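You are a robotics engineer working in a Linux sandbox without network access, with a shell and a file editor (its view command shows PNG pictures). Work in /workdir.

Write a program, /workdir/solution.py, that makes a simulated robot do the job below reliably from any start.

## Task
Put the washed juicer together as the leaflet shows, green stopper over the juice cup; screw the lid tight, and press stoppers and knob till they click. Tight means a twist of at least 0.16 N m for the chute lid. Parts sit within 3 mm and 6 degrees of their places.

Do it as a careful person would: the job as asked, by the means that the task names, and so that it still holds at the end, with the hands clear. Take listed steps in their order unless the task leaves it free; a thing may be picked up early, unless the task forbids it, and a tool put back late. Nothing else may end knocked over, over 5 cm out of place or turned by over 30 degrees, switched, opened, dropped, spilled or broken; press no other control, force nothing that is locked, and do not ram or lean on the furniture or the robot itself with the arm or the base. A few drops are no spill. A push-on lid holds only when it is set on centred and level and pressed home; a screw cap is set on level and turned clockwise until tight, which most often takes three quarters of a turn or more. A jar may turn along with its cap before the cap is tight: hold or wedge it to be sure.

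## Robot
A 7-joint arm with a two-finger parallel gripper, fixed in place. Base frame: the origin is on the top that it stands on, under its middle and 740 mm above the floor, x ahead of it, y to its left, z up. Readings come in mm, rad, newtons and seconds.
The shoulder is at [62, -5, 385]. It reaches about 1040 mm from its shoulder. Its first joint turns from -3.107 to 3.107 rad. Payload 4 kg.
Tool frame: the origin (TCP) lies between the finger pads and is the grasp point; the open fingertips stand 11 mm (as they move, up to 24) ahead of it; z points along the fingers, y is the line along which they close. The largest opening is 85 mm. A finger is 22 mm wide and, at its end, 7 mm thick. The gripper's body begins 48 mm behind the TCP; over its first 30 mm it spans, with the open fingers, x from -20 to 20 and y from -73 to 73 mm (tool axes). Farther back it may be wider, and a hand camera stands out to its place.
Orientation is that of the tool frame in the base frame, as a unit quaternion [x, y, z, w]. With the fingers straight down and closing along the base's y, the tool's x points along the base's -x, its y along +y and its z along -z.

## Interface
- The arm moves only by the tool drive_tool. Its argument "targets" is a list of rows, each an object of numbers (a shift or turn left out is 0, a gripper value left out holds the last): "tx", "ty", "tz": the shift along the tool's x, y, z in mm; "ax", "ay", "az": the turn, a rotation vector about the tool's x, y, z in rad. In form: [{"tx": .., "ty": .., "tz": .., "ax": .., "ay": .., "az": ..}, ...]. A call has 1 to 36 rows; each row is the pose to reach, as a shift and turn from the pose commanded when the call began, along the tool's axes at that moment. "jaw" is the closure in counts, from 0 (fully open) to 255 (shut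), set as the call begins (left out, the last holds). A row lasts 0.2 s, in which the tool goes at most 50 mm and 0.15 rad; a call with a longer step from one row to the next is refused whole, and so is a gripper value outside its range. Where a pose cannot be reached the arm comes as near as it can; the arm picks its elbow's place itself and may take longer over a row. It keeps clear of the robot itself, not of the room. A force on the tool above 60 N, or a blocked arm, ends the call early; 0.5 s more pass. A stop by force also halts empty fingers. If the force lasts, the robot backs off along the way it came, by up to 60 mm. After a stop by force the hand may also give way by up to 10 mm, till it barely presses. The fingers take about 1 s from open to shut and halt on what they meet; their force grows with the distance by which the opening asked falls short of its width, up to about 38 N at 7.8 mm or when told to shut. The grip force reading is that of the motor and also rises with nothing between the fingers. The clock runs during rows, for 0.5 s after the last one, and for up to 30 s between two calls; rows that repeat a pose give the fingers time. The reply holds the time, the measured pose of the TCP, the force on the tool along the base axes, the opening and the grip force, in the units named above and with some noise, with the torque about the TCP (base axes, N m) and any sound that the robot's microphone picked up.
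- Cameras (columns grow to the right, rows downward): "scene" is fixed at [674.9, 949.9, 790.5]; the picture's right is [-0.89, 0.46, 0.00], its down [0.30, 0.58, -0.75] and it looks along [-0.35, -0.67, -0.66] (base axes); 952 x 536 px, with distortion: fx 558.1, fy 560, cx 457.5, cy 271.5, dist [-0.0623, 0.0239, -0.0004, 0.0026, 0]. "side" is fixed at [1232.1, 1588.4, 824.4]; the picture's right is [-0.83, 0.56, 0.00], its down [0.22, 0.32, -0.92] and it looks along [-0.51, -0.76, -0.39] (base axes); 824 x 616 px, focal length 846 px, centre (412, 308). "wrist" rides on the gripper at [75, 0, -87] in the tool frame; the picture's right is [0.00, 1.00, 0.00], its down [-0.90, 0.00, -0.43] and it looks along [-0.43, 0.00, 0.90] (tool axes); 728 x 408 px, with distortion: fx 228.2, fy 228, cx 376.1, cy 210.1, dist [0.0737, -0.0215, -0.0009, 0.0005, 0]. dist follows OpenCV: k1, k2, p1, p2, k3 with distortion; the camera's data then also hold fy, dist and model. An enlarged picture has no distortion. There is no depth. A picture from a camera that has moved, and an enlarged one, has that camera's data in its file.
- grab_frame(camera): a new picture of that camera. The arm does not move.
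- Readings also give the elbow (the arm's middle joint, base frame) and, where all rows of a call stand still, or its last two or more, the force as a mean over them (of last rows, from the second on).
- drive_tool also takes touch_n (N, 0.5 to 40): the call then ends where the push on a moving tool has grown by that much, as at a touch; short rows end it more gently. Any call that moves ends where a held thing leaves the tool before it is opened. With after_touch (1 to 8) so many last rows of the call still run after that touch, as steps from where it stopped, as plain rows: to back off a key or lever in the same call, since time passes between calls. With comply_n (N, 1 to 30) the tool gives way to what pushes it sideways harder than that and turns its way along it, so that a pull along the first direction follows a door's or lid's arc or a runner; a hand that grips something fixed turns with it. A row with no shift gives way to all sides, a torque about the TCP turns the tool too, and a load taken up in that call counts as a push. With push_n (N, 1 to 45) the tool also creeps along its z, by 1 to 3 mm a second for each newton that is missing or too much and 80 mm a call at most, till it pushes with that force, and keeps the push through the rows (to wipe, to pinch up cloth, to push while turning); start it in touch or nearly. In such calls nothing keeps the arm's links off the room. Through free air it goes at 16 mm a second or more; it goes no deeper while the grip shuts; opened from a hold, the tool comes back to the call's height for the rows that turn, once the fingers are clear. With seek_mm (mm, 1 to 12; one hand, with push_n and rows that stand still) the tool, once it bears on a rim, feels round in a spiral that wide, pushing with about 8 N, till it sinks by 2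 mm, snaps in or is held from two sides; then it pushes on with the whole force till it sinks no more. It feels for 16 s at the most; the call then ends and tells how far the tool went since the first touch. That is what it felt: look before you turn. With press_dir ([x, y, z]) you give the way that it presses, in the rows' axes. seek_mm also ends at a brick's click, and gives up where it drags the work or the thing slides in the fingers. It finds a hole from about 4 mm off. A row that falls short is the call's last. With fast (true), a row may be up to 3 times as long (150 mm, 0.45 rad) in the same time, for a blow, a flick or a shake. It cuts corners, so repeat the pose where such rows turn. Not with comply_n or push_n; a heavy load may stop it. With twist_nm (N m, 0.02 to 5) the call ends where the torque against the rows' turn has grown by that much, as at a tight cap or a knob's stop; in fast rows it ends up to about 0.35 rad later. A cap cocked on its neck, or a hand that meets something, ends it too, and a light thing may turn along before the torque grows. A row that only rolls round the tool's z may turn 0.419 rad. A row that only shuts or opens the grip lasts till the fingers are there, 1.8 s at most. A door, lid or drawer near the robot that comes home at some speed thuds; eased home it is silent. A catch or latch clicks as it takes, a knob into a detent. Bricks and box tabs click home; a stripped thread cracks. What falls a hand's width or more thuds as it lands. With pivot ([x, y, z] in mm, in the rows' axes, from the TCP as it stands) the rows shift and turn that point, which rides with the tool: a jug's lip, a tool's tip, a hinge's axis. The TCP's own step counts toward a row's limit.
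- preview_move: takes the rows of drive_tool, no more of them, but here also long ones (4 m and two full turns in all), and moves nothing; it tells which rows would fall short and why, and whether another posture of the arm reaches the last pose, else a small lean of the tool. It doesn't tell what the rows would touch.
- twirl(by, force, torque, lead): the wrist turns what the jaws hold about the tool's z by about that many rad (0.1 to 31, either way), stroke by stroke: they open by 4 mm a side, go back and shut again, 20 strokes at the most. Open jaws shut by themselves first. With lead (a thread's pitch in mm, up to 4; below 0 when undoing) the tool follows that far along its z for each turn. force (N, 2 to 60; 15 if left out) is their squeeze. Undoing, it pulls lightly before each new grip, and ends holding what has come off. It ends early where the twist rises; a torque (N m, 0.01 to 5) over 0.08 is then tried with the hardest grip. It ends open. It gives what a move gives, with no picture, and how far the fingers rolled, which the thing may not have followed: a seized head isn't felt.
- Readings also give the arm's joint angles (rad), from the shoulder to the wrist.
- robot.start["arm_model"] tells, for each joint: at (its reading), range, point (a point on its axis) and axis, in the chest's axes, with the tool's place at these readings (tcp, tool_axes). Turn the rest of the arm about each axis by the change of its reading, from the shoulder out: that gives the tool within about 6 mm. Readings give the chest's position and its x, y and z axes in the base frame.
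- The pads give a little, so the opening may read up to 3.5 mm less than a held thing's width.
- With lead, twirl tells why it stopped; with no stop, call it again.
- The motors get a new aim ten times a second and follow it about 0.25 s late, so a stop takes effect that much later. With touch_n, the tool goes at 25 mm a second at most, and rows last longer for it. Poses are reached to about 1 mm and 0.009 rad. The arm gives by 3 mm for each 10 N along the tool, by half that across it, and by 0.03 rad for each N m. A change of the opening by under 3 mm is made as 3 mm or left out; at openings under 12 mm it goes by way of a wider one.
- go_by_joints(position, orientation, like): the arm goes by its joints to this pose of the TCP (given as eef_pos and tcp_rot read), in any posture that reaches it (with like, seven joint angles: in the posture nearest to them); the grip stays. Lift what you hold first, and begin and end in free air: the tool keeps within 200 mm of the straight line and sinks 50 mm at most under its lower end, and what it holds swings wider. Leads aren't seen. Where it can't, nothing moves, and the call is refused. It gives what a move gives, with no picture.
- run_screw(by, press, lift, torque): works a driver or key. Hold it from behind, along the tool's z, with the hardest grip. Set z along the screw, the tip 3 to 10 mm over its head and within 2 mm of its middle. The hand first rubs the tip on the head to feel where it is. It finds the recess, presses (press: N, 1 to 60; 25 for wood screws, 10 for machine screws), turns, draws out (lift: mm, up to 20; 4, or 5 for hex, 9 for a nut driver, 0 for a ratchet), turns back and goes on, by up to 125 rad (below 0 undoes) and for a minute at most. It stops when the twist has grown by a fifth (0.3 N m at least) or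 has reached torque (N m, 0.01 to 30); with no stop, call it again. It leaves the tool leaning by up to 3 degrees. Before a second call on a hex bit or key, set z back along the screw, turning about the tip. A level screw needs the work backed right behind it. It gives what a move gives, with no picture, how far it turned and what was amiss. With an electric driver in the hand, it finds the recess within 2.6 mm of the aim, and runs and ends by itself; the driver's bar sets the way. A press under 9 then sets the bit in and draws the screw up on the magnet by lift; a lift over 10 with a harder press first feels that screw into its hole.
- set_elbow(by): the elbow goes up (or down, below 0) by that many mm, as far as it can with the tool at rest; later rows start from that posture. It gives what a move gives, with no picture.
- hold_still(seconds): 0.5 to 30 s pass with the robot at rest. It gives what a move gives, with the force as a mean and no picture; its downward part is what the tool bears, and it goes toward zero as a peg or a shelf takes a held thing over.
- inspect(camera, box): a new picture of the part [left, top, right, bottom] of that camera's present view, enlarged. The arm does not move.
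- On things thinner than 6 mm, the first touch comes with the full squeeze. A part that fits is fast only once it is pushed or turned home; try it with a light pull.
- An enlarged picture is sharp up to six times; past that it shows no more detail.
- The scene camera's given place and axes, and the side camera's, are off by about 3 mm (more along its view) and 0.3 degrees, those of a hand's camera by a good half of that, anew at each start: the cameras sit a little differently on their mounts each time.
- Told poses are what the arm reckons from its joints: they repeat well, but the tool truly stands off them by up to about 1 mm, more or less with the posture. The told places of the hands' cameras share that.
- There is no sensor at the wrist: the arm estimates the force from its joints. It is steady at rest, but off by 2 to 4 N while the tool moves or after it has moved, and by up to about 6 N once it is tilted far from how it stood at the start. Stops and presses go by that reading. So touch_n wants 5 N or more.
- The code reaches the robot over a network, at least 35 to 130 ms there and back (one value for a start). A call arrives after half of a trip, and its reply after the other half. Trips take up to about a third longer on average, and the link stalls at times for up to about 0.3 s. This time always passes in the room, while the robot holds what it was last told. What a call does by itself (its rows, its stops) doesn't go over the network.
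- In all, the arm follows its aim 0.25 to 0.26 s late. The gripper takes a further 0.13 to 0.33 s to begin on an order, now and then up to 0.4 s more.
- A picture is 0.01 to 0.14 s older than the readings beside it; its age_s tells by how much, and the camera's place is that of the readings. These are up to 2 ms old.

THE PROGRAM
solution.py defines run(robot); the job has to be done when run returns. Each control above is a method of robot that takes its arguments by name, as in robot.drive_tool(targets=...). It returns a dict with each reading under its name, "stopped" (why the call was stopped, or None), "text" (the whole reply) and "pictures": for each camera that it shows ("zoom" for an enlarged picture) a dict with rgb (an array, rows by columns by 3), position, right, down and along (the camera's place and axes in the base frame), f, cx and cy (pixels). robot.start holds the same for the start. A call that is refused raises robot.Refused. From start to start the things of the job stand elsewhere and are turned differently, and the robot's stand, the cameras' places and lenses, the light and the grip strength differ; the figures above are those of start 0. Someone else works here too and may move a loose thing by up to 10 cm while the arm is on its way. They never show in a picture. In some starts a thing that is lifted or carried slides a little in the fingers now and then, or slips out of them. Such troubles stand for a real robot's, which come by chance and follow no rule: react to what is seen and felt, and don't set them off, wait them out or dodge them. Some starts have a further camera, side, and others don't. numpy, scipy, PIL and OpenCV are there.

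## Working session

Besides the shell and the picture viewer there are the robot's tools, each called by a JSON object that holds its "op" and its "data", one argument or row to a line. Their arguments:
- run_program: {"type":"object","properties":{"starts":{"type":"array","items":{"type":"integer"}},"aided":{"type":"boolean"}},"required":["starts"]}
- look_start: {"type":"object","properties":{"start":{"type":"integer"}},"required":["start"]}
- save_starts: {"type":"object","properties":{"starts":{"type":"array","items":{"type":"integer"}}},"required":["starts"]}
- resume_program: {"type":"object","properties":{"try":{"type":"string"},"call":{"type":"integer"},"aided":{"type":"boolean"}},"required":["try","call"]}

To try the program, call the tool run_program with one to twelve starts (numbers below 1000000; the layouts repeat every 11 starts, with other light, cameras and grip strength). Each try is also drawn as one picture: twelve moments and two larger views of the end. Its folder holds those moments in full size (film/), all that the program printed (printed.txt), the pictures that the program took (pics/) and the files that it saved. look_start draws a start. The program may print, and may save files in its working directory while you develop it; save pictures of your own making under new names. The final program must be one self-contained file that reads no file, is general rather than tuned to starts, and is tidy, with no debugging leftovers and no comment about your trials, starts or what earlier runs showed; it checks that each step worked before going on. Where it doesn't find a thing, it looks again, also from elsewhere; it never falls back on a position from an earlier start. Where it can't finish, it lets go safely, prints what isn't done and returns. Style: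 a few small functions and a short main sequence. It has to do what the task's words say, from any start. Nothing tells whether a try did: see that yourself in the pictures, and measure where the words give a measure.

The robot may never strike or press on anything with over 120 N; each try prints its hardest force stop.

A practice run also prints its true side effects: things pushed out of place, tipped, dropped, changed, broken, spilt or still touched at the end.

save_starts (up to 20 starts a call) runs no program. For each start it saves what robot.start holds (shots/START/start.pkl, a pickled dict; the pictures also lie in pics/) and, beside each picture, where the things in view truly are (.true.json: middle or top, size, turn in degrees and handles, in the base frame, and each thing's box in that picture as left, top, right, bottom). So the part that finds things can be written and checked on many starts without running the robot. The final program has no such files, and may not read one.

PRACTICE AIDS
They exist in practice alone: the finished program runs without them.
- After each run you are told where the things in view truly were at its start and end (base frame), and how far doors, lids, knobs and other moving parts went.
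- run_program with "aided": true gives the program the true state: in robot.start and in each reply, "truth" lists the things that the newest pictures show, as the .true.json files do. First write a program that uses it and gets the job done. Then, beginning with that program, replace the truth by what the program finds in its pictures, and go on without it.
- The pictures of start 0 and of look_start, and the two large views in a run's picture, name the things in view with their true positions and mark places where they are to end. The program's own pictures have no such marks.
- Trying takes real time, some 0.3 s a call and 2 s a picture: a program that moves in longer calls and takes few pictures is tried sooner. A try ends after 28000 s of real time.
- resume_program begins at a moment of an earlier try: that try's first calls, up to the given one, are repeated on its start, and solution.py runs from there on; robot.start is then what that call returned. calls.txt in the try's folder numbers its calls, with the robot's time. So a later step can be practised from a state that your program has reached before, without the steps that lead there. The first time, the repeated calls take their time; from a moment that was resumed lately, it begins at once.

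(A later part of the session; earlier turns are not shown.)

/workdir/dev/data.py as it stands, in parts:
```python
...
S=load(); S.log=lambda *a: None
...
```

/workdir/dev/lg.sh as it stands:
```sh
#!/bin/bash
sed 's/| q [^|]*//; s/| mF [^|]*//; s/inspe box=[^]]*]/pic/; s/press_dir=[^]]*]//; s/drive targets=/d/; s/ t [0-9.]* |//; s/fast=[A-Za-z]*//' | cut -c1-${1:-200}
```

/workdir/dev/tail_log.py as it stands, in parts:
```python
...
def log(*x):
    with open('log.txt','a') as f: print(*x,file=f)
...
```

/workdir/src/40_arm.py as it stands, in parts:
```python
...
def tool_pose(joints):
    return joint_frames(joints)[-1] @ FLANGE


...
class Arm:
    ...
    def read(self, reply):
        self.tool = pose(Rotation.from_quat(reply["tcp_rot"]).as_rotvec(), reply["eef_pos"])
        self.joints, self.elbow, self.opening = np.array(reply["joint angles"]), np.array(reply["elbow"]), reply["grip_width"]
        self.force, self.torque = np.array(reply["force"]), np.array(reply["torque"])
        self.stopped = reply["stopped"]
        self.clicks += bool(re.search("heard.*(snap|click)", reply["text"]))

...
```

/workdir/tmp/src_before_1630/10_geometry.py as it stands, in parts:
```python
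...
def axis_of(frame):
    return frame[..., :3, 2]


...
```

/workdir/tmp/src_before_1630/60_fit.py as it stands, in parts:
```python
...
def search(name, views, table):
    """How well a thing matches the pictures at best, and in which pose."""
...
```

```bash
cd /workdir; ls runs | tail -20; for s in 58 59 60 61 63; do echo == $s; grep -nE "TROUBLE|REFUSED|STOPPED|left the" runs/023_start$s/log.txt | cut -c1-220; done
```

```text
016_start15
017_start15
018_start15
019_start15
020_start15
021_start33
021_start34
021_start42
021_start43
022_start13
022_start45
022_start47
022_start48
022_start51
022_start53
023_start58
023_start59
023_start60
023_start61
023_start63
== 58
542:TROUBLE green stopper: it has not clicked
614:TROUBLE green stopper: it has not clicked
687:TROUBLE green stopper: it has not clicked
759:TROUBLE green stopper: it has not clicked
870:TROUBLE wiper: the fingers closed to 0.0 mm
== 59
67:#43 go_by_joints REFUSED it found no way there; nothing moved
68:TROUBLE knob: go_by_joints was refused: it found no way there; nothing moved
584:#432 go_by_joints REFUSED it found no way there; nothing moved
590:TROUBLE seal: go_by_joints was refused: it found no way there; nothing moved
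628:#469 go_by_joints REFUSED it found no way there; nothing moved
636:TROUBLE seal: go_by_joints was refused: it found no way there; nothing moved
671:#505 go_by_joints REFUSED it found no way there; nothing moved
678:TROUBLE seal: go_by_joints was refused: it found no way there; nothing moved
== 60
130:#89 drive targets=28 fast=False t 177.6 | p [402.3, 106.5, 243.5] | F [0.6, 2.1, -2.0] | T [-0.26, 0.09, -0.08] | w 12.5 | gf 0.1 | q [0.073, 0.482, -0.412, 1.881, 0.302, 1.005, 0.251] | heard thud | stopped in row 2
131:TROUBLE brush: it slipped out of the fingers
== 61
== 63
166:TROUBLE juice cup: the juice cup had moved
402:TROUBLE yellow stopper: it slid in the fingers
440:TROUBLE yellow stopper: it slid in the fingers
615:TROUBLE green stopper: it has not clicked
706:#516 drive targets=17 fast=False t 917.0 | p [427.6, 176.0, 302.7] | F [-0.2, 0.6, 0.7] | T [-0.01, -0.17, -0.09] | w 0.0 | gf 24.2 | q [0.241, 0.363, -0.279, 1.785, 0.126, 1.011, 0.831] | stopped in row 14 the held 
707:TROUBLE wiper: it slipped out of the fingers
740:TROUBLE wiper: I can't get the fingers round it
749:TROUBLE wiper: I can't get the fingers round it
758:TROUBLE wiper: I can't get the fingers round it
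767:TROUBLE wiper: I can't get the fingers round it
776:TROUBLE wiper: I can't get the fingers round it
785:TROUBLE wiper: I can't get the fingers round it
794:TROUBLE wiper: I can't get the fingers round it
803:TROUBLE wiper: I can't get the fingers round it
```

```bash
cd /workdir; cat dev/data.py dev/r3.py dev/r4.py dev/r6.py dev/r7.py dev/kin.py
```

```text
import sys,glob,json,pickle,re,numpy as np,cv2,importlib,os,types
from PIL import Image
np.set_printoptions(suppress=True,precision=2,linewidth=200)
def load():
    m=types.ModuleType('S'); sys.modules['S']=m
    src=''.join(open(f).read() for f in sorted(glob.glob('/workdir/src/*.py')))
    open('/workdir/tmp/S_%d.py'%os.getuid(),'w').write(src)
    exec(compile(src,'/workdir/tmp/S_%d.py'%os.getuid(),'exec'),m.__dict__); return m
S=load(); S.log=lambda *a: None
KEY={'clear juice cup':'juice cup','black pulp cup':'pulp cup','green froth sieve':'sieve','juicer drum':'drum','orange shaft seal':'seal','grey wiper frame':'wiper','mesh strainer':'strainer','brown auger':'auger','red hopper':'hopper','black pusher':'pusher','mesh brush':'brush','green juice stopper':'green stopper','yellow pulp stopper':'yellow stopper','chute lid':'lid','speed knob':'knob','juicer motor base':'base'}
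def truth(n):
    out={}
    for f in glob.glob(f'/workdir/shots/{n%11}/pics/*.true.json'):
        for t in json.load(open(f))['things']:
            if t['name'] in KEY: out[KEY[t['name']]]=t
    return out
class Eye:
    def __init__(s): s.camera_error=np.eye(4); s.opening=85.; s.gains=np.ones(3)
def pic(f):
    p=json.load(open(f[:-4]+'.json')); p['rgb']=np.array(Image.open(f).convert('RGB')); return p
def views(run,eye=None,pat='*_zoom.png'):
    eye=eye or Eye()
    return [S.View(pic(f),eye) for f in sorted(glob.glob(f'{run}/pics/{pat}'))]
def survey(n):
    return views(f'/workdir/runs/007_start{n+11}')
def draw(v,things,scale=2,sp=1.5,img=None):
    im=cv2.resize(v.rgb,None,fx=scale,fy=scale,interpolation=cv2.INTER_CUBIC) if img is None else img
    for t in things:
        p,_,w=t.shape.edges(S.carry(S.inverse(t.frame),S.place_of(v.camera)))
        for (x,y),k in zip((v.project(S.carry(t.frame,p))+.5)*scale-.5,w):
            if abs(x)<5000 and abs(y)<5000: cv2.circle(im,(int(round(x*16)),int(round(y*16))),10,(255,0,255) if k>.5 else (0,255,255),-1,cv2.LINE_AA,4)
    return im
def crop(v,t,size=360,things=None,sp=3):
    c=v.project(t.middle); r=max(np.abs(v.project(S.carry(t.frame,t.shape.corners))-c).max()*1.15,10)
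    k=size/2/r; M=np.array([[k,0,size/2-k*c[0]],[0,k,size/2-k*c[1]]])
    im=cv2.warpAffine(v.rgb,M,(size,size),flags=cv2.INTER_CUBIC)
    for u in things if things is not None else [t]:
        p,_,w=u.shape.edges(S.carry(S.inverse(u.frame),S.place_of(v.camera)))
        for (x,y),q in zip(v.project(S.carry(u.frame,p))*k+M[:,2],w):
            if abs(x)<5000 and abs(y)<5000: cv2.circle(im,(int(round(x*16)),int(round(y*16))),12,(255,0,255) if q>.5 else (0,255,255),-1,cv2.LINE_AA,4)
    return im
def sheet(ims,cols,out,labels=None):
    h,w=max(i.shape[0] for i in ims),max(i.shape[1] for i in ims); o=np.zeros((h*((len(ims)+cols-1)//cols),w*cols,3),'u1')
    for i,m in enumerate(ims):
        y,x=i//cols*h,i%cols*w; o[y:y+m.shape[0],x:x+m.shape[1]]=m
        if labels: cv2.putText(o,str(labels[i]),(x+3,y+14),cv2.FONT_HERSHEY_SIMPLEX,.45,(255,255,0),1,cv2.LINE_AA)
    Image.fromarray(o).save('/workdir/pics/'+out)
def undump(d,eye):
    v=S.View.__new__(S.View); v.__dict__.update(d); v.arm=eye; v.size=np.array(v.rgb.shape[1::-1]); return v
def found(n):
    mat,half,F=pickle.load(open(f'/workdir/tmp/found{n}.pkl','rb'))
    table=S.Table(F['base']@S.shift((0,-50,-12)),np.array([450.,180])); table.things={k:S.Thing(S.SHAPES[k],f) for k,f in F.items()}
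    j=table.things['juice cup']
    if j.frame[2,2]<0: table.things['juice cup']=S.Thing(j.shape,S.shift(np.r_[j.middle[:2],12]))
    return table
def studied(s):
    d=pickle.load(open(f'/workdir/runs/008_start{s}/study.pkl','rb')); eye=Eye(); eye.camera_error=d['error']; eye.gains=d['gains']
    table=found(s%11); table.things['base']=S.Thing(S.BASE,d['base'])
    return table,{k:[undump(v,eye) for v in vs] for k,vs in d['views'].items()}
def err(t,th):
    if t is None or th is None: return ''
    c=S.carry(th.frame,th.shape.corners); tilt=np.degrees(S.angle_between(S.axis_of(th.frame),S.Z))
    mid=th.middle; e=mid-t['centre']
    bad=S.length(e[:2])>1.8 or abs(e[2])>2 or abs(tilt-t['tilt'])>3
    return f"e {e.round(1)} tilt {tilt:.0f}/{t['tilt']} low {c[:,2].min():.1f}"+(' BAD' if bad else '')
from data import *
def state(run,part):
    st=pickle.load(open(f'/workdir/runs/{run}/state_{part}.pkl','rb'))
    table=S.Table(st['mat'],st['half']); table.things={k:S.Thing(S.SHAPES[k],f) for k,f in st['frames'].items()}; table.fitted=st['fitted']
    eye=Eye(); eye.camera_error=st['error']; eye.gains=st['gains']
    return table,eye
def joints(run,n):
    for l in open(f'/workdir/runs/{run}/log.txt'):
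        if l.startswith(f'#{n} '): return np.array(re.search(r'\| q \[(.*?)\]',l)[1].split(','),float)
if __name__=='__main__':
    table,eye=state('022_start48','pulp cup'); q=joints('022_start48',224); T=S.tool_pose(q); print(T)
    C,R=S.hand_spheres(58.3); P=S.carry(T,C)
    for k,t in table.things.items():
        if k!='sieve':
            d=t.distance(P)-R; i=d.argmin()
            if d[i]<25: print(k,d[i].round(1),C[i],R[i],P[i])
    d=table.room_distance(P)-R; i=d.argmin(); print('room',d[i],C[i],P[i])
    print(S.place_of(S.joint_frames(q)[3:5]))
from r3 import *
def picname(run,n):
    # n-th call of the log -> picture file
    k=0
    for l in open(f'/workdir/runs/{run}/log.txt'):
        if re.match(r'#\d+ (inspe|grab_)',l):
            k+=1
            if l.startswith(f'#{n} '): return sorted(glob.glob(f'/workdir/runs/{run}/pics/*_zoom.png'))[k-1]
def view(run,n,eye):
    v=S.View(pic(picname(run,n)),eye); return v
if __name__=='__main__':
    run=sys.argv[1]; ims=[cv2.resize(pic(picname(run,int(n)))['rgb'],None,fx=.75,fy=.75,interpolation=cv2.INTER_AREA) for n in sys.argv[2:]]
    sheet(ims,2,'a.png',sys.argv[2:])
from r3 import *
import time
for n in S.PARTS: print(n,len(S.holds(n)[1]),end='; ')
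print()
for run,prev,name in (('022_start48','pulp cup','sieve'),('022_start45','pulp cup','sieve'),('022_start47','pulp cup','sieve'),('022_start13','pulp cup','sieve'),('022_start47','strainer','auger'),('022_start53','strainer','auger'),('021_start33','survey','knob'),('022_start51','survey','knob'),('022_start45','drum','yellow stopper'),('022_start51','green stopper','seal')):
    table,eye=state(run,prev); t=time.time(); S.log=lambda *a: print('   ',*a)
    hold,goal,final=S.plan(table,name,S.goal_of(table,name)); p=S.PARTS[name]
    tip=S.carry(hold,np.array([[x,0,S.tip_reach(p.width)] for x in(-11,11)]))
    print(run,name,'lean %.0f'%np.degrees(S.angle_between(S.axis_of(hold),-S.Z)),'tip r/z',np.hypot(*tip[:,:2].T),tip[:,2],final,'%.1fs'%(time.time()-t))
from r3 import *
run,prev,name=sys.argv[1:4]
table,eye=state(run,prev); p=S.PARTS[name]; tools,cost=S.holds(name)
pk=S.awkwardness(table,table.things[name].frame@tools,p.width,S.opened(p),name).min(1)
pl=S.awkwardness(table,S.goal_of(table,name)@tools,p.width,S.released(p),name).min(1)
for i in np.argsort(cost+pk+pl)[:12]:
    h=tools[i,0]; tip=S.carry(h,np.array([[x,0,S.tip_reach(p.width)] for x in(-11,11)])); sg=np.sign(S.axis_of(h)[0])
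    print('lean %.0f'%np.degrees(S.angle_between(S.axis_of(h),-S.Z)),'x',tip[:,0]*sg,'z',tip[:,2],np.array([cost[i],pk[i],pl[i]]))
# kinematic stand-in: whole job without vision
from data import *
import time,traceback
from multiprocessing import Pool
from scipy.spatial.transform import Rotation as R
LOW,HIGH=np.array([[-3.1,-2.2,-3.1,-2.55,-3.1,-2.07,-3.1],[3.1,2.2,3.1,2.55,3.1,2.07,3.1]])
class Fake:
    class Refused(Exception): pass
    def __init__(s,n):
        st=pickle.load(open(f'/workdir/shots/{n}/start.pkl','rb')); s.q=np.array(st['joint angles']); s.T=S.tool_pose(s.q); s.w=85.; s.t=0; s.notes=[]; s.start=s.reply(); s.byj=0; s.elb=0; s.arm=None; s.table=None; s.watch=None
    def reply(s,text='',stopped=None):
        return {'tcp_rot':R.from_matrix(s.T[:3,:3]).as_quat(),'eef_pos':s.T[:3,3],'joint angles':s.q,'elbow':S.joint_frames(s.q)[3][:3,3],'grip_width':s.w,'force':[0,0,0],'torque':[0,0,0],'text':text,'stopped':stopped}
    def path(s,targets):
        P=s.T@S.pose([[r['ax'],r['ay'],r['az']] for r in targets],[[r['tx'],r['ty'],r['tz']] for r in targets]); D=S.paced(np.concatenate([s.T[None],P]),20,.07)
        return D,S.followed(s.q,D)
    def preview_move(s,targets):
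        D,Q=s.path(targets); return {'text':'ok' if ((Q>LOW)&(Q<HIGH)).all() else 'fall short'}
    def check(s,Q,free):
        if not ((Q>LOW)&(Q<HIGH)).all(): s.notes.append(f'LIMIT {s.watch} {Q[0]} {Q[-1]} '+'>'.join(f.name for f in traceback.extract_stack()[-8:-3]))
        F=S.joint_frames(Q); el=F[3][:,2,3].min()
        if el<340: s.notes.append(f'ELBOW {s.watch} {el:.0f}')
        if free:
            g=s.table.clearance(F[-1]@S.FLANGE,S.joined(S.hand_spheres(s.w),s.arm.load_spheres()))
            if g.min()<min(g[0],g[-1],4)-2: s.notes.append(f'GAP {s.watch} {g[0]:.0f} {g.min():.0f} {g[-1]:.0f}')
    def drive_tool(s,targets,jaw=None,**k):
        D,Q=s.path(targets); s.check(Q,'fast' in k); s.q=Q[-1]; s.T=D[-1]; s.t+=.2*len(targets)+.65
        if S.length(S.place_of(S.tool_pose(s.q))-S.place_of(s.T))>3: s.notes.append(f'UNREACHED {s.watch} {s.q}')
        if jaw is not None: s.w=85*(1-jaw/255)
        return s.reply()
    def go_by_joints(s,position,orientation,like):
        s.check(np.linspace(s.q,like,10),True); s.t+=1+np.abs(like-s.q).max()/.35; s.q=np.array(like); s.T=S.tool_pose(s.q); s.byj+=1; return s.reply()
    def set_elbow(s,by):
        s.elb+=1; s.t+=2
        for i in range(150):
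            F=S.joint_frames(s.q); ax=np.einsum('nij,nj->ni',F[:,:3,:3],S.JOINT_AXES); J=np.c_[np.cross(ax,s.T[:3,3]-S.place_of(F))/1000,ax]; nv=np.linalg.svd(J.T)[2][-1]
            h=lambda q:S.joint_frames(q)[3][2,3]; q=max((S.followed(s.q+d*nv,s.T[None])[0] for d in(.04,-.04)),key=h)
            if h(q)<h(s.q)+.05 or not((q>LOW)&(q<HIGH)).all(): break
            s.q=q
        return s.reply()
    def twirl(s,**k): return s.reply(stopped='torque asked for')
def one(n):
    cv2.setNumThreads(1); t0=time.process_time()
    table=found(n)
    if n==0: table.things['knob']=S.Thing(S.KNOB,S.pose((0,np.pi/2,0),(542,-45,12.8)))
    r=Fake(n); arm=S.Arm(r); r.arm=arm; r.table=table; arm.picture=lambda *a,**k:None
    for k,t in table.things.items():
        if 'stopper' in k and abs(t.frame[2,2])<.4:
            a=S.unit(S.axis_of(t.frame)*[1,1,0]); table.things[k]=S.Thing(t.shape,S.pose(np.cross(S.Z,a)*np.pi/2,np.r_[t.middle[:2],21])@S.shift(-t.shape.middle))
    L=[]; S.log=lambda *a: L.append(f'{r.watch}:'+' '.join(str(x) for x in a)) if a[0]=='route' or a[0]=='plan' and (a[2][0][0]>18) else 0
    S.print=lambda *a: L.append('!!'+str(a[0]))
    S.study=lambda arm,table,name: S.close_views(arm,table,name); S.lower=lambda arm,part,seated: arm.glide(seated,step=4)
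    def seating(table,name,views):
        g=S.goal_of(table,name); return -3.8 if S.length(S.place_of(g)-S.place_of(table.things[name].frame))<5 else None
    S.seating=seating; S.check_surroundings=lambda *a:0; S.last_look=lambda arm,table,name,v: table.things[name]; S.refine=lambda t,*a,**k:t; S.has_slid=lambda *a:False; S.check_load=lambda *a:0; S.keep=lambda *a,**k:0; S.dump=lambda v:0
    sj=arm.set_jaw
    def set_jaw(w):
        sj(w); p=S.PARTS.get(r.watch)
        if p and w==p.width-p.squeeze: arm.opening=r.w=p.width
    arm.set_jaw=set_jaw
    def pd(arm,table,name,*a,pd=pd0): pd(arm,table,name,*a); arm.clicks=1
    S.press_down=pd
    try:
        things=table.things; table.things={}; S.survey(arm,table,S.whole_length(table,10)); table.things=things
        for k in S.PARTS: S.fit_part(arm,table,k)
    except S.Trouble as t: L.append(f'STOP {t}')
    return f'== {n} t {r.t:.0f} byj {r.byj} elbow {r.elb} cpu {time.process_time()-t0:.0f}\n  '+'\n  '.join(x[:220] for x in (L+r.notes)[:14])
pd0=S.press_down
if __name__=='__main__':
    with Pool(2) as p:
        for o in p.imap(one,[int(a) for a in sys.argv[1:]]): print(o,flush=True)
```

```bash
cd /workdir; sed -n '468,545p' runs/023_start58/log.txt | dev/lg.sh 210
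```

```text
slid? 0.0 5.45
#331 d2 touch_n=10 p [342.7, 346.7, 195.7] | F [0.8, -0.3, -0.6] | T [0.2, -0.26, 0.13] | w 17.6 | gf 26.9 | 
#332 d5 touch_n=7 p [343.2, 346.6, 182.5] | F [-0.1, 0.0, 0.8] | T [0.32, -0.11, 0.17] | w 17.6 | gf 27.0 | 
down off [ 0.33 -0.16  1.48]
#333 d1 jaw=171 p [343.3, 346.6, 182.7] | F [0.1, 0.3, 1.1] | T [0.33, -0.11, 0.16] | w 27.6 | gf 0.3 | 
#334 d4 p [315.6, 395.2, 205.5] | F [2.4, -0.4, -0.1] | T [0.22, -0.01, -0.09] | w 27.6 | gf 0.1 | 
#335 d8  p [354.6, 336.0, 301.8] | F [0.0, -0.3, -0.5] | T [0.0, 0.15, -0.05] | w 27.6 | gf 0.1 | 
#336 pic  TRUE [353.0, 330.0, 164.0] tilt 0 yaw 153.0
#337 d8  p [394.1, 252.4, 270.9] | F [-0.8, 1.5, -0.5] | T [-0.24, 0.11, -0.03] | w 27.6 | gf 0.0 | 
#338 pic  TRUE [353.0, 330.0, 164.0] tilt 0 yaw 153.0
study green stopper [0.74] [351.73 330.45 163.7 ] [ 0. -0.  1.]
measured green stopper [0.72 0.67 0.72 0.72] [ 1.63  0.29 -0.12] [ 0.06  0.03 -0.  ] tilt 0.1
#339 d7  jaw=0 p [329.1, 300.9, 222.1] | F [0.3, -0.5, -0.6] | T [0.11, 0.09, -0.06] | w 85.2 | gf 0.1 | 
#340 d1 jaw=0 p [329.3, 300.7, 222.2] | F [0.4, -0.5, -0.6] | T [0.1, 0.1, -0.06] | w 85.2 | gf 0.1 | 
#341 pic  TRUE [353.0, 330.0, 164.0] tilt 0 yaw 153.0
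aim green stopper [-0.31 -0.04 -0.05]
#342 d3 touch_n=10 p [329.6, 300.1, 194.4] | F [0.8, 0.3, 2.3] | T [0.02, 0.22, 0.1] | w 85.2 | gf 0.1 | 
#343 d3 p [329.8, 300.6, 192.3] | F [-0.4, 1.3, 2.5] | T [-0.1, 0.02, 0.04] | w 85.2 | gf 0.0 | 
#344 d3 p [329.5, 300.1, 190.3] | F [0.4, 2.3, 3.2] | T [-0.15, 0.07, 0.07] | w 85.2 | gf 0.3 | 
#345 d3 p [330.0, 300.7, 189.6] | F [-0.5, 0.6, 8.0] | T [0.03, 0.02, 0.02] | w 85.6 | gf 1.4 | 
#346 d3 p [330.0, 300.6, 189.3] | F [-0.9, -0.1, 13.2] | T [-0.04, 0.09, 0.03] | w 85.6 | gf 2.6 | 
#347 d3 p [330.0, 300.5, 189.2] | F [-0.7, 0.7, 17.2] | T [-0.15, 0.14, 0.01] | w 86.0 | gf 2.8 | 
#348 d3 p [329.8, 300.5, 189.0] | F [0.2, 0.0, 23.5] | T [-0.24, 0.19, 0.04] | w 86.0 | gf 3.2 | 
#349 d3 p [330.0, 300.6, 189.0] | F [-1.1, 0.3, 27.7] | T [-0.31, 0.25, 0.01] | w 86.0 | gf 3.3 | 
#350 d3 p [329.8, 300.5, 188.9] | F [-0.3, -0.5, 31.8] | T [-0.36, 0.27, 0.03] | w 86.0 | gf 3.5 | 
#351 d3 p [329.9, 300.8, 188.8] | F [-0.6, -0.9, 37.9] | T [-0.51, 0.36, 0.04] | w 86.0 | gf 3.3 | 
#352 d3 p [329.9, 300.6, 188.7] | F [-2.0, -0.1, 42.1] | T [-0.52, 0.39, -0.01] | w 86.0 | gf 3.5 | 
#353 d3 p [329.5, 300.3, 188.6] | F [-0.8, -1.7, 45.9] | T [-0.38, 0.39, 0.01] | w 86.4 | gf 3.9 | 
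#354 d3 p [330.0, 300.7, 188.5] | F [-2.0, -1.2, 49.7] | T [-0.55, 0.56, -0.01] | w 86.4 | gf 4.0 | 
pressed green stopper 0 [-2.  -1.2 49.7] [ 0.39  0.44 -3.15]
#355 d5 p [329.7, 299.9, 194.0] | F [0.0, -0.2, -2.0] | T [0.09, 0.16, -0.03] | w 85.2 | gf 0.0 | 
#356 d2 p [329.6, 299.8, 240.1] | F [0.3, 0.2, -0.7] | T [-0.03, 0.15, -0.03] | w 85.2 | gf 0.0 | 
#357 d2  jaw=0 p [329.1, 299.2, 221.3] | F [-0.7, 1.0, 0.4] | T [-0.09, 0.01, 0.06] | w 85.2 | gf 0.2 | 
#358 d1 jaw=0 p [329.2, 299.3, 221.5] | F [-0.7, 1.0, 0.4] | T [-0.09, 0.01, 0.06] | w 85.2 | gf 0.0 | 
#359 pic  TRUE [352.0, 329.0, 164.0] tilt 0 yaw 154.0
aim green stopper [-0.22 -0.71 -0.03]
#360 d3 touch_n=10 p [330.1, 298.8, 194.4] | F [-1.1, 0.2, 1.8] | T [0.04, -0.07, -0.09] | w 85.2 | gf 0.0 | 
#361 d2 touch_n=10 p [328.6, 298.4, 194.3] | F [0.2, 0.0, 0.6] | T [0.05, 0.09, -0.1] | w 85.2 | gf 0.0 | 
#362 d3 p [329.3, 299.5, 192.3] | F [0.1, 0.1, 0.4] | T [0.03, 0.07, -0.05] | w 85.2 | gf 0.0 | 
#363 d3 p [329.6, 298.2, 190.2] | F [0.1, 0.6, 1.0] | T [0.07, 0.01, -0.05] | w 85.2 | gf 0.9 | 
#364 d3 p [329.7, 298.7, 189.6] | F [0.7, -0.6, 5.4] | T [0.08, 0.02, 0.01] | w 85.2 | gf 1.1 | 
#365 d3 p [329.7, 298.8, 189.5] | F [0.4, -1.1, 10.4] | T [-0.01, 0.05, 0.02] | w 85.6 | gf 1.8 | 
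#366 d3 p [329.4, 299.2, 189.4] | F [0.7, -2.4, 14.8] | T [-0.12, 0.13, 0.03] | w 85.6 | gf 1.9 | 
#367 d3 p [329.6, 299.0, 189.3] | F [-0.1, -1.8, 20.9] | T [-0.17, 0.18, -0.01] | w 85.6 | gf 2.4 | 
#368 d3 p [329.6, 298.9, 189.2] | F [0.1, -1.4, 24.9] | T [-0.2, 0.2, -0.01] | w 85.6 | gf 1.9 | 
#369 d3 p [329.5, 299.2, 189.1] | F [0.4, -2.7, 29.2] | T [-0.29, 0.23, 0.01] | w 85.6 | gf 2.6 | 
#370 d3 p [329.6, 299.0, 189.1] | F [-0.6, -2.0, 35.2] | T [-0.34, 0.3, -0.01] | w 86.0 | gf 2.6 | 
#371 d3 p [329.1, 298.7, 189.1] | F [0.6, -2.8, 39.3] | T [-0.42, 0.33, 0.03] | w 86.0 | gf 2.7 | 
#372 d3 p [329.6, 299.2, 189.0] | F [-0.9, -2.9, 46.1] | T [-0.57, 0.48, 0.01] | w 86.0 | gf 3.0 | 
#373 d3 p [329.2, 298.8, 188.9] | F [-0.2, -3.0, 49.8] | T [-0.6, 0.41, 0.05] | w 86.0 | gf 3.7 | 
pressed green stopper 0 [-0.2 -3.  49.8] [-0.03  0.11 -2.78]
#374 d5 p [328.3, 298.9, 194.6] | F [0.1, -0.7, -2.2] | T [0.15, 0.09, -0.08] | w 85.2 | gf 0.0 | 
#375 d2 p [328.4, 298.9, 239.9] | F [-0.8, 0.4, -2.3] | T [-0.01, -0.04, -0.08] | w 85.2 | gf 0.0 | 
#376 d2  jaw=0 p [330.6, 301.9, 221.2] | F [-1.3, 0.0, 0.3] | T [0.07, -0.01, 0.02] | w 85.2 | gf 0.0 | 
#377 d1 jaw=0 p [330.7, 301.8, 221.4] | F [-1.4, 0.1, 0.3] | T [0.07, -0.02, 0.03] | w 85.2 | gf 0.1 | 
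#378 pic  TRUE [351.0, 329.0, 164.0] tilt 0 yaw 156.0
aim green stopper [-1.55 -0.57 -0.11]
#379 d3 touch_n=10 p [328.8, 300.0, 194.7] | F [1.0, 0.8, 1.2] | T [-0.14, 0.36, -0.01] | w 85.2 | gf 0.1 | 
#380 d3 p [329.5, 300.8, 192.6] | F [-1.9, 1.6, 1.4] | T [-0.27, -0.13, 0.03] | w 85.2 | gf 0.2 | 
#381 d3 p [328.1, 301.3, 189.7] | F [-0.9, 1.7, 1.0] | T [-0.2, -0.13, -0.09] | w 85.2 | gf 0.5 | 
#382 d3 p [329.1, 300.4, 189.4] | F [-2.2, 2.6, 3.5] | T [-0.3, -0.03, -0.07] | w 85.2 | gf 1.7 | 
#383 d3 p [329.2, 300.5, 189.2] | F [-2.3, 0.4, 8.2] | T [-0.39, 0.01, -0.03] | w 85.6 | gf 1.9 | 
#384 d3 p [329.2, 300.5, 189.0] | F [-2.3, 0.5, 14.4] | T [-0.52, 0.08, -0.02] | w 85.6 | gf 1.8 | 
#385 d3 p [329.1, 300.7, 188.9] | F [-1.7, -0.8, 18.7] | T [-0.62, 0.12, 0.01] | w 85.6 | gf 2.0 | 
#386 d3 p [329.1, 300.9, 188.7] | F [-2.6, -1.8, 25.3] | T [-0.74, 0.2, 0.0] | w 85.6 | gf 2.2 | 
#387 d3 p [329.1, 300.9, 188.6] | F [-2.2, -1.5, 29.2] | T [-0.8, 0.24, 0.0] | w 85.6 | gf 2.0 | 
#388 d3 p [329.1, 301.0, 188.6] | F [-2.8, -2.0, 33.5] | T [-0.86, 0.28, -0.01] | w 85.6 | gf 2.2 | 
#389 d3 p [329.2, 301.0, 188.5] | F [-2.8, -1.7, 39.4] | T [-0.97, 0.35, -0.01] | w 85.6 | gf 2.4 | 
#390 d3 p [329.2, 301.0, 188.4] | F [-2.7, -1.2, 43.3] | T [-1.04, 0.37, -0.02] | w 85.6 | gf 2.8 | 
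#391 d3 p [329.0, 300.8, 188.4] | F [-3.0, -1.3, 47.5] | T [-1.04, 0.38, -0.03] | w 86.0 | gf 3.1 | 
#392 d3 p [328.9, 300.8, 188.3] | F [-3.4, -1.6, 51.4] | T [-1.1, 0.42, -0.04] | w 86.0 | gf 3.6 | 
pressed green stopper 0 [-3.4 -1.6 51.4] [ 0.05  0.17 -3.31]
#393 d5 p [329.4, 299.6, 194.9] | F [-0.1, -0.5, -1.6] | T [0.03, 0.18, -0.07] | w 85.2 | gf 0.0 | 
#394 d2 p [329.0, 299.5, 240.1] | F [-0.8, 1.2, -0.4] | T [-0.16, 0.0, -0.01] | w 85.2 | gf 0.1 | 
TROUBLE green stopper: it has not clicked
#395 d1 jaw=0 p [329.0, 299.3, 239.4] | F [-0.2, 0.9, -1.3] | T [-0.09, 0.1, -0.02] | w 85.2 | gf 0.0 | 
#396 d4 p [331.9, 302.4, 299.9] | F [1.7, -0.2, -1.8] | T [0.04, 0.32, -0.07] | w 85.2 | gf 0.1 | 
#397 d7  p [393.4, 254.6, 270.6] | F [-0.4, 1.3, 0.1] | T [-0.05, 0.22, -0.1] | w 85.2 | gf 0.1 | 
```

```bash
cd /workdir; grep -hE "^pressed" runs/02[123]_start*/log.txt -H | sed 's/runs.//; s/.log.txt:pressed//' | grep -v knob
```

```text
021_start33 yellow stopper 1 [-0.1 -2.2 39.3] [ 0.05  0.04 -3.15]
021_start33 green stopper 1 [ 1.5  0.8 41.1] [ 0.47 -0.04 -2.75]
021_start43 yellow stopper 1 [-2.  -1.8 37. ] [ 0.94 -0.61 -2.35]
021_start43 green stopper 0 [ 0.3  3.3 49.2] [ 0.31  0.04 -2.75]
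021_start43 green stopper 1 [-3.7  0.2 51.8] [-0.93 -0.27 -2.78]
022_start13 yellow stopper 1 [ 0.9 -2.2 40.2] [ 0.47  0.51 -2.95]
022_start13 green stopper 1 [ 0.8 -0.2 45.9] [ 0.87 -0.21 -2.75]
022_start45 yellow stopper 1 [-3.7  1.1 39.5] [ 0.88  0.24 -2.35]
022_start45 green stopper 0 [-3.6  2.2 50.1] [ 0.37 -0.43 -2.15]
022_start45 green stopper 1 [-1.1  3.  49.2] [ 0.08 -0.27 -2.48]
022_start47 yellow stopper 1 [-1.9  0.9 40.5] [ 0.06  0.25 -3.15]
022_start47 green stopper 0 [-0.8 -2.1 50.5] [-0.44 -0.14 -2.85]
022_start51 yellow stopper 1 [-3.2 -2.2 41.3] [ 0.49  0.04 -2.65]
022_start51 green stopper 0 [-4.3  0.5 50.9] [ 0.17 -0.11 -2.25]
022_start51 green stopper 1 [-3.1 -2.7 50.4] [-0.49 -0.26 -2.38]
022_start53 yellow stopper 1 [-3.  -1.6 48.2] [-0.34  0.95 -3.15]
022_start53 green stopper 0 [-4.9  0.  49.6] [ 0.21 -0.08 -3.15]
022_start53 green stopper 1 [-4.7  1.  52. ] [-0.21 -0.51 -2.78]
023_start58 yellow stopper 1 [-2.3 -2.8 35.4] [-0.01  0.79 -2.85]
023_start58 green stopper 0 [-2.  -1.2 49.7] [ 0.39  0.44 -3.15]
023_start58 green stopper 0 [-0.2 -3.  49.8] [-0.03  0.11 -2.78]
023_start58 green stopper 0 [-3.4 -1.6 51.4] [ 0.05  0.17 -3.31]
023_start58 green stopper 0 [-2.2 -2.3 50.3] [ 0.31  0.42 -2.95]
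023_start58 green stopper 0 [-3.2 -1.  49.2] [ 0.37  0.42 -2.68]
023_start58 green stopper 0 [-2.3 -2.8 52.9] [ 0.15  0.31 -3.31]
023_start58 green stopper 0 [-2.  -3.1 52.7] [ 0.49  0.25 -3.45]
023_start58 green stopper 0 [-0.9 -2.7 49.7] [ 0.31  0.54 -2.78]
023_start58 green stopper 0 [-2.6 -1.9 51. ] [-0.   -0.29 -3.11]
023_start58 green stopper 0 [-4.8 -1.5 50. ] [ 0.36  0.32 -2.95]
023_start58 green stopper 0 [-4.7 -1.7 50.3] [-0.    0.23 -2.68]
023_start58 green stopper 0 [-9.3  4.1 49.6] [ 0.19  0.15 -2.91]
023_start58 green stopper 0 [-3.4 -0.1 49.7] [ 0.43  0.61 -3.05]
023_start58 green stopper 0 [-2.1 -0.3 49.4] [ 0.06  0.22 -2.68]
023_start59 yellow stopper 1 [-0.9 -4.1 35.7] [ 0.44 -0.08 -3.05]
023_start59 green stopper 1 [ 1.2 -1.2 50.4] [ 0.62  0.11 -2.65]
023_start61 yellow stopper 1 [-0.8  1.9 42.2] [ 0.77 -0.15 -2.75]
023_start61 green stopper 0 [-2.   6.8 50.4] [ 0.48 -0.45 -3.05]
023_start61 green stopper 1 [-4.3  3.6 51.3] [-0.87 -0.13 -3.08]
023_start63 yellow stopper 1 [-3.6 -3.6 41.3] [ 0.03  0.66 -2.75]
023_start63 green stopper 0 [-4.6 -2.4 50.6] [ 0.2   0.12 -3.15]
023_start63 green stopper 0 [-2.  -1.8 53. ] [-0.23 -0.14 -2.98]
023_start63 green stopper 0 [-4.1 -3.1 50. ] [ 0.04  0.16 -3.11]
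023_start63 green stopper 1 [-2.3  1.6 44. ] [ 0.5   0.03 -3.35]
```

```bash
cd /workdir/dev; cat > s1.py <<'E'
from r3 import *
from scipy.spatial.transform import Rotation as R
def vec(l,k): return np.array(re.search(r'\| '+k+r' \[(.*?)\]',l)[1].split(','),float)
for f in sorted(glob.glob('/workdir/runs/02[123]_start*/log.txt')):
    L=open(f).read().split('\n')
    for i,l in enumerate(L):
        if l.startswith('pressed') and 'stopper' in l:
            j=i-1
            while not L[j].startswith('aim'): j-=1
            true=np.array(re.search(r'TRUE \[(.*?)\]',L[j-1])[1].split(','),float) if 'TRUE' in L[j-1] else None
            rows=[x for x in L[j+1:i] if 'targets=3' in x and 'touch' not in x]
            if true is None: continue
            out=[]
            for x in rows:
                T=S.tool_pose(vec(x,'q')); y=T[:3,1]*np.sign(T[:3,1]@(true-T[:3,3]))
                F=vec(x,'F'); M=vec(x,'T'); tip=np.cross(S.axis_of(T)*.011,F)
                out.append((F[2],F[2]/2+(M-tip)@np.cross(y,S.Z)/.089,float(re.search(r'\| w ([\d.]+)',x)[1]),vec(x,'p')[2],np.degrees(np.arcsin(y[2]))))
            o=np.array(out); k=np.argmax(o[:,0]>4)
            print(f[14:26],l[8:13],l.split()[3],'F %.0f Fs %.1f | prev F %.0f Fs %.1f | w %.1f sink %.1f tilt %.1f>%.1f'%(o[-1,0],o[-1,1],o[-2,0],o[-2,1],o[-1,2],o[k,3]-o[-1,3],o[0,4],o[-1,4]),'zero %.1f'%o[0,1])
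E
python3 s1.py; grep -n "heard" ../runs/023_start58/log.txt | ../dev/lg.sh 200; sed -n '790,812p' ../runs/023_start58/log.txt | ../dev/lg.sh 200
```

```text
021_start33/ yello 1 F 39 Fs 18.1 | prev F 34 Fs 17.5 | w 86.5 sink 1.4 tilt -3.7>-4.6 zero -2.0
021_start33/ green 1 F 41 Fs 17.3 | prev F 35 Fs 15.7 | w 86.0 sink 1.4 tilt -3.8>-4.2 zero -2.5
021_start43/ yello 1 F 37 Fs 21.5 | prev F 33 Fs 18.4 | w 86.1 sink 0.8 tilt -3.6>-4.0 zero 0.4
021_start43/ green 0 F 49 Fs 13.5 | prev F 42 Fs 12.3 | w 86.5 sink 1.2 tilt -3.6>-3.8 zero -1.5
021_start43/ green 1 F 52 Fs 22.6 | prev F 48 Fs 19.2 | w 86.5 sink 1.1 tilt -3.7>-3.4 zero 3.5
022_start13/ yello 1 F 40 Fs 21.2 | prev F 35 Fs 22.2 | w 86.4 sink 1.6 tilt -3.6>-4.3 zero 3.2
022_start13/ green 1 F 46 Fs 21.0 | prev F 43 Fs 19.4 | w 86.0 sink 1.2 tilt -3.4>-3.9 zero 1.9
022_start45/ yello 1 F 40 Fs 20.7 | prev F 32 Fs 16.0 | w 85.8 sink 1.3 tilt -3.7>-3.6 zero -1.6
022_start45/ green 0 F 50 Fs 15.3 | prev F 46 Fs 13.8 | w 85.8 sink 1.1 tilt -3.3>-4.2 zero 1.6
022_start45/ green 1 F 49 Fs 16.9 | prev F 45 Fs 19.0 | w 85.8 sink 1.2 tilt -3.5>-3.6 zero 2.0
022_start47/ yello 1 F 40 Fs 15.6 | prev F 36 Fs 15.2 | w 86.1 sink 1.3 tilt -3.7>-4.5 zero -1.6
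022_start47/ green 0 F 50 Fs 18.5 | prev F 46 Fs 15.7 | w 86.1 sink 1.4 tilt -3.7>-3.3 zero 1.0
022_start51/ yello 1 F 41 Fs 21.4 | prev F 36 Fs 17.6 | w 86.1 sink 1.8 tilt -3.7>-4.5 zero -4.9
022_start51/ green 0 F 51 Fs 20.7 | prev F 49 Fs 20.3 | w 86.1 sink 0.9 tilt -3.6>-3.8 zero 4.2
022_start51/ green 1 F 50 Fs 20.3 | prev F 48 Fs 18.9 | w 86.4 sink 1.0 tilt -3.6>-3.4 zero 3.3
022_start53/ yello 1 F 48 Fs 20.2 | prev F 44 Fs 16.7 | w 86.0 sink 1.4 tilt -3.5>-3.8 zero 1.9
022_start53/ green 0 F 50 Fs 18.7 | prev F 46 Fs 18.0 | w 86.4 sink 1.1 tilt -3.8>-4.0 zero 1.7
022_start53/ green 1 F 52 Fs 19.0 | prev F 49 Fs 17.4 | w 86.0 sink 1.0 tilt -3.5>-3.4 zero -0.7
023_start58/ yello 1 F 35 Fs 16.9 | prev F 29 Fs 15.3 | w 86.0 sink 0.9 tilt -3.4>-3.4 zero -2.4
023_start58/ green 0 F 50 Fs 16.9 | prev F 46 Fs 17.5 | w 86.4 sink 1.1 tilt -3.8>-3.9 zero 0.1
023_start58/ green 0 F 50 Fs 17.4 | prev F 46 Fs 15.4 | w 86.0 sink 0.7 tilt -3.6>-3.4 zero 0.0
023_start58/ green 0 F 51 Fs 13.8 | prev F 48 Fs 12.6 | w 86.0 sink 0.9 tilt -3.7>-4.0 zero -0.9
023_start58/ green 0 F 50 Fs 16.7 | prev F 44 Fs 14.8 | w 86.0 sink 1.1 tilt -3.6>-3.8 zero 1.5
023_start58/ green 0 F 49 Fs 17.2 | prev F 45 Fs 17.6 | w 86.0 sink 0.7 tilt -3.4>-3.3 zero 1.8
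023_start58/ green 0 F 53 Fs 15.0 | prev F 49 Fs 14.8 | w 86.0 sink 1.2 tilt -3.2>-3.8 zero 0.3
023_start58/ green 0 F 53 Fs 16.8 | prev F 48 Fs 17.9 | w 86.0 sink 1.5 tilt -3.7>-3.9 zero 0.5
023_start58/ green 0 F 50 Fs 16.3 | prev F 44 Fs 15.2 | w 86.0 sink 0.8 tilt -3.6>-3.8 zero 3.1
023_start58/ green 0 F 51 Fs 18.1 | prev F 49 Fs 15.9 | w 86.0 sink 0.9 tilt -3.5>-3.6 zero -0.2
023_start58/ green 0 F 50 Fs 14.6 | prev F 46 Fs 14.0 | w 86.4 sink 0.7 tilt -3.4>-3.9 zero 2.6
023_start58/ green 0 F 50 Fs 20.2 | prev F 44 Fs 17.9 | w 86.0 sink 0.9 tilt -3.6>-3.3 zero 0.6
023_start58/ green 0 F 50 Fs 16.0 | prev F 47 Fs 14.1 | w 86.0 sink 0.9 tilt -3.5>-3.8 zero 0.3
023_start58/ green 0 F 50 Fs 14.6 | prev F 43 Fs 14.3 | w 86.4 sink 0.9 tilt -3.6>-3.8 zero 1.6
023_start58/ green 0 F 49 Fs 17.3 | prev F 46 Fs 16.9 | w 86.0 sink 0.4 tilt -3.6>-3.3 zero -0.1
023_start59/ yello 1 F 36 Fs 16.0 | prev F 31 Fs 14.5 | w 86.0 sink 1.4 tilt -3.9>-4.5 zero 0.1
023_start59/ green 1 F 50 Fs 20.2 | prev F 44 Fs 18.2 | w 86.0 sink 0.7 tilt -3.2>-3.8 zero 3.1
023_start61/ yello 1 F 42 Fs 24.4 | prev F 37 Fs 20.1 | w 86.0 sink 1.0 tilt -3.8>-3.8 zero 3.4
023_start61/ green 0 F 50 Fs 12.6 | prev F 48 Fs 11.4 | w 86.0 sink 1.0 tilt -3.6>-4.0 zero -1.5
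023_start61/ green 1 F 51 Fs 18.0 | prev F 46 Fs 14.9 | w 86.5 sink 1.2 tilt -3.5>-3.3 zero 1.5
023_start63/ yello 1 F 41 Fs 18.7 | prev F 37 Fs 18.9 | w 86.0 sink 0.8 tilt -3.7>-3.7 zero 2.9
023_start63/ green 0 F 51 Fs 17.6 | prev F 49 Fs 16.7 | w 86.0 sink 0.8 tilt -3.7>-3.8 zero 2.8
023_start63/ green 0 F 53 Fs 17.1 | prev F 49 Fs 15.0 | w 86.0 sink 0.9 tilt -3.7>-3.4 zero 0.3
023_start63/ green 0 F 50 Fs 15.7 | prev F 48 Fs 15.0 | w 86.0 sink 0.6 tilt -3.5>-4.0 zero 3.0
023_start63/ green 1 F 44 Fs 16.6 | prev F 40 Fs 16.3 | w 86.0 sink 1.4 tilt -3.5>-4.4 zero 1.8
102:#68 d3 p [296.3, 369.4, 64.1] | F [-0.7, -2.5, 21.4] | T [0.03, 0.12, 0.07] | w 0.0 | gf 30.8 | heard snap | 
399:#278 d3 p [328.3, 199.9, 188.8] | F [-2.3, -2.8, 35.4] | T [-0.08, 0.25, -0.02] | w 86.0 | gf 1.9 | heard snap | 
808:#627 d5 p [326.3, 296.0, 193.8] | F [-0.4, 0.3, -2.0] | T [0.06, 0.05, -0.01] | w 84.8 | gf 0.1 | heard snap | 
#611 pic  TRUE [350.0, 327.0, 164.0] tilt 0 yaw 148.0
aim green stopper [-0.71 -0.54 -0.06]
#612 d3 touch_n=10 p [326.4, 296.2, 194.9] | F [-0.4, -0.8, 1.0] | T [0.24, 0.07, 0.07] | w 85.2 | gf 0.2 | 
#613 d2 touch_n=10 p [328.0, 296.5, 195.1] | F [-0.8, 0.6, -0.8] | T [0.08, 0.01, 0.03] | w 85.2 | gf 0.1 | 
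#614 d2 touch_n=10 p [326.4, 296.5, 194.0] | F [-1.1, 0.7, -0.4] | T [0.07, -0.05, 0.09] | w 85.2 | gf 0.0 | 
#615 d3 p [327.7, 296.6, 191.7] | F [-0.5, 0.2, -1.5] | T [0.1, 0.04, 0.05] | w 85.2 | gf 0.1 | 
#616 d3 p [327.5, 296.4, 190.2] | F [0.9, 0.3, 0.9] | T [0.13, 0.12, 0.02] | w 85.2 | gf 0.3 | 
#617 d3 p [327.7, 297.0, 189.4] | F [1.5, -0.5, 6.5] | T [0.07, 0.05, 0.04] | w 85.2 | gf 1.5 | 
#618 d3 p [327.4, 296.8, 189.3] | F [1.7, -0.5, 10.2] | T [0.03, 0.06, 0.05] | w 85.6 | gf 2.0 | 
#619 d3 p [327.2, 296.6, 189.2] | F [1.3, -0.5, 16.6] | T [-0.03, 0.08, 0.04] | w 85.6 | gf 2.5 | 
#620 d3 p [327.2, 296.7, 189.1] | F [0.9, -0.7, 20.8] | T [-0.1, 0.1, 0.01] | w 85.6 | gf 2.4 | 
#621 d3 p [327.7, 296.8, 189.1] | F [-0.4, 0.1, 25.1] | T [-0.25, 0.12, 0.01] | w 85.6 | gf 2.6 | 
#622 d3 p [327.5, 296.9, 189.0] | F [-0.1, -0.8, 31.3] | T [-0.33, 0.16, 0.01] | w 86.0 | gf 2.5 | 
#623 d3 p [327.2, 296.7, 188.9] | F [-0.3, -1.1, 35.2] | T [-0.31, 0.2, -0.01] | w 86.0 | gf 3.2 | 
#624 d3 p [326.9, 296.9, 189.1] | F [-0.9, -1.5, 41.5] | T [-0.42, 0.24, -0.02] | w 86.0 | gf 3.3 | 
#625 d3 p [327.0, 296.6, 189.1] | F [-1.6, -0.2, 45.9] | T [-0.48, 0.32, -0.05] | w 86.0 | gf 3.4 | 
#626 d3 p [327.2, 296.7, 189.0] | F [-2.1, -0.3, 49.4] | T [-0.59, 0.39, -0.06] | w 86.0 | gf 3.9 | 
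pressed green stopper 0 [-2.1 -0.3 49.4] [ 0.06  0.22 -2.68]
#627 d5 p [326.3, 296.0, 193.8] | F [-0.4, 0.3, -2.0] | T [0.06, 0.05, -0.01] | w 84.8 | gf 0.1 | heard snap | 
#628 d2 p [326.5, 296.1, 239.5] | F [-0.9, -1.2, -2.9] | T [0.21, 0.06, 0.1] | w 85.2 | gf 0.0 | 
STATE green stopper call 628 cpu 280
===== seal
#629 d6  p [490.4, 260.6, 157.9] | F [-0.4, 0.2, -1.0] | T [0.03, -0.02, 0.09] | w 85.2 | gf 0.0 | 
```

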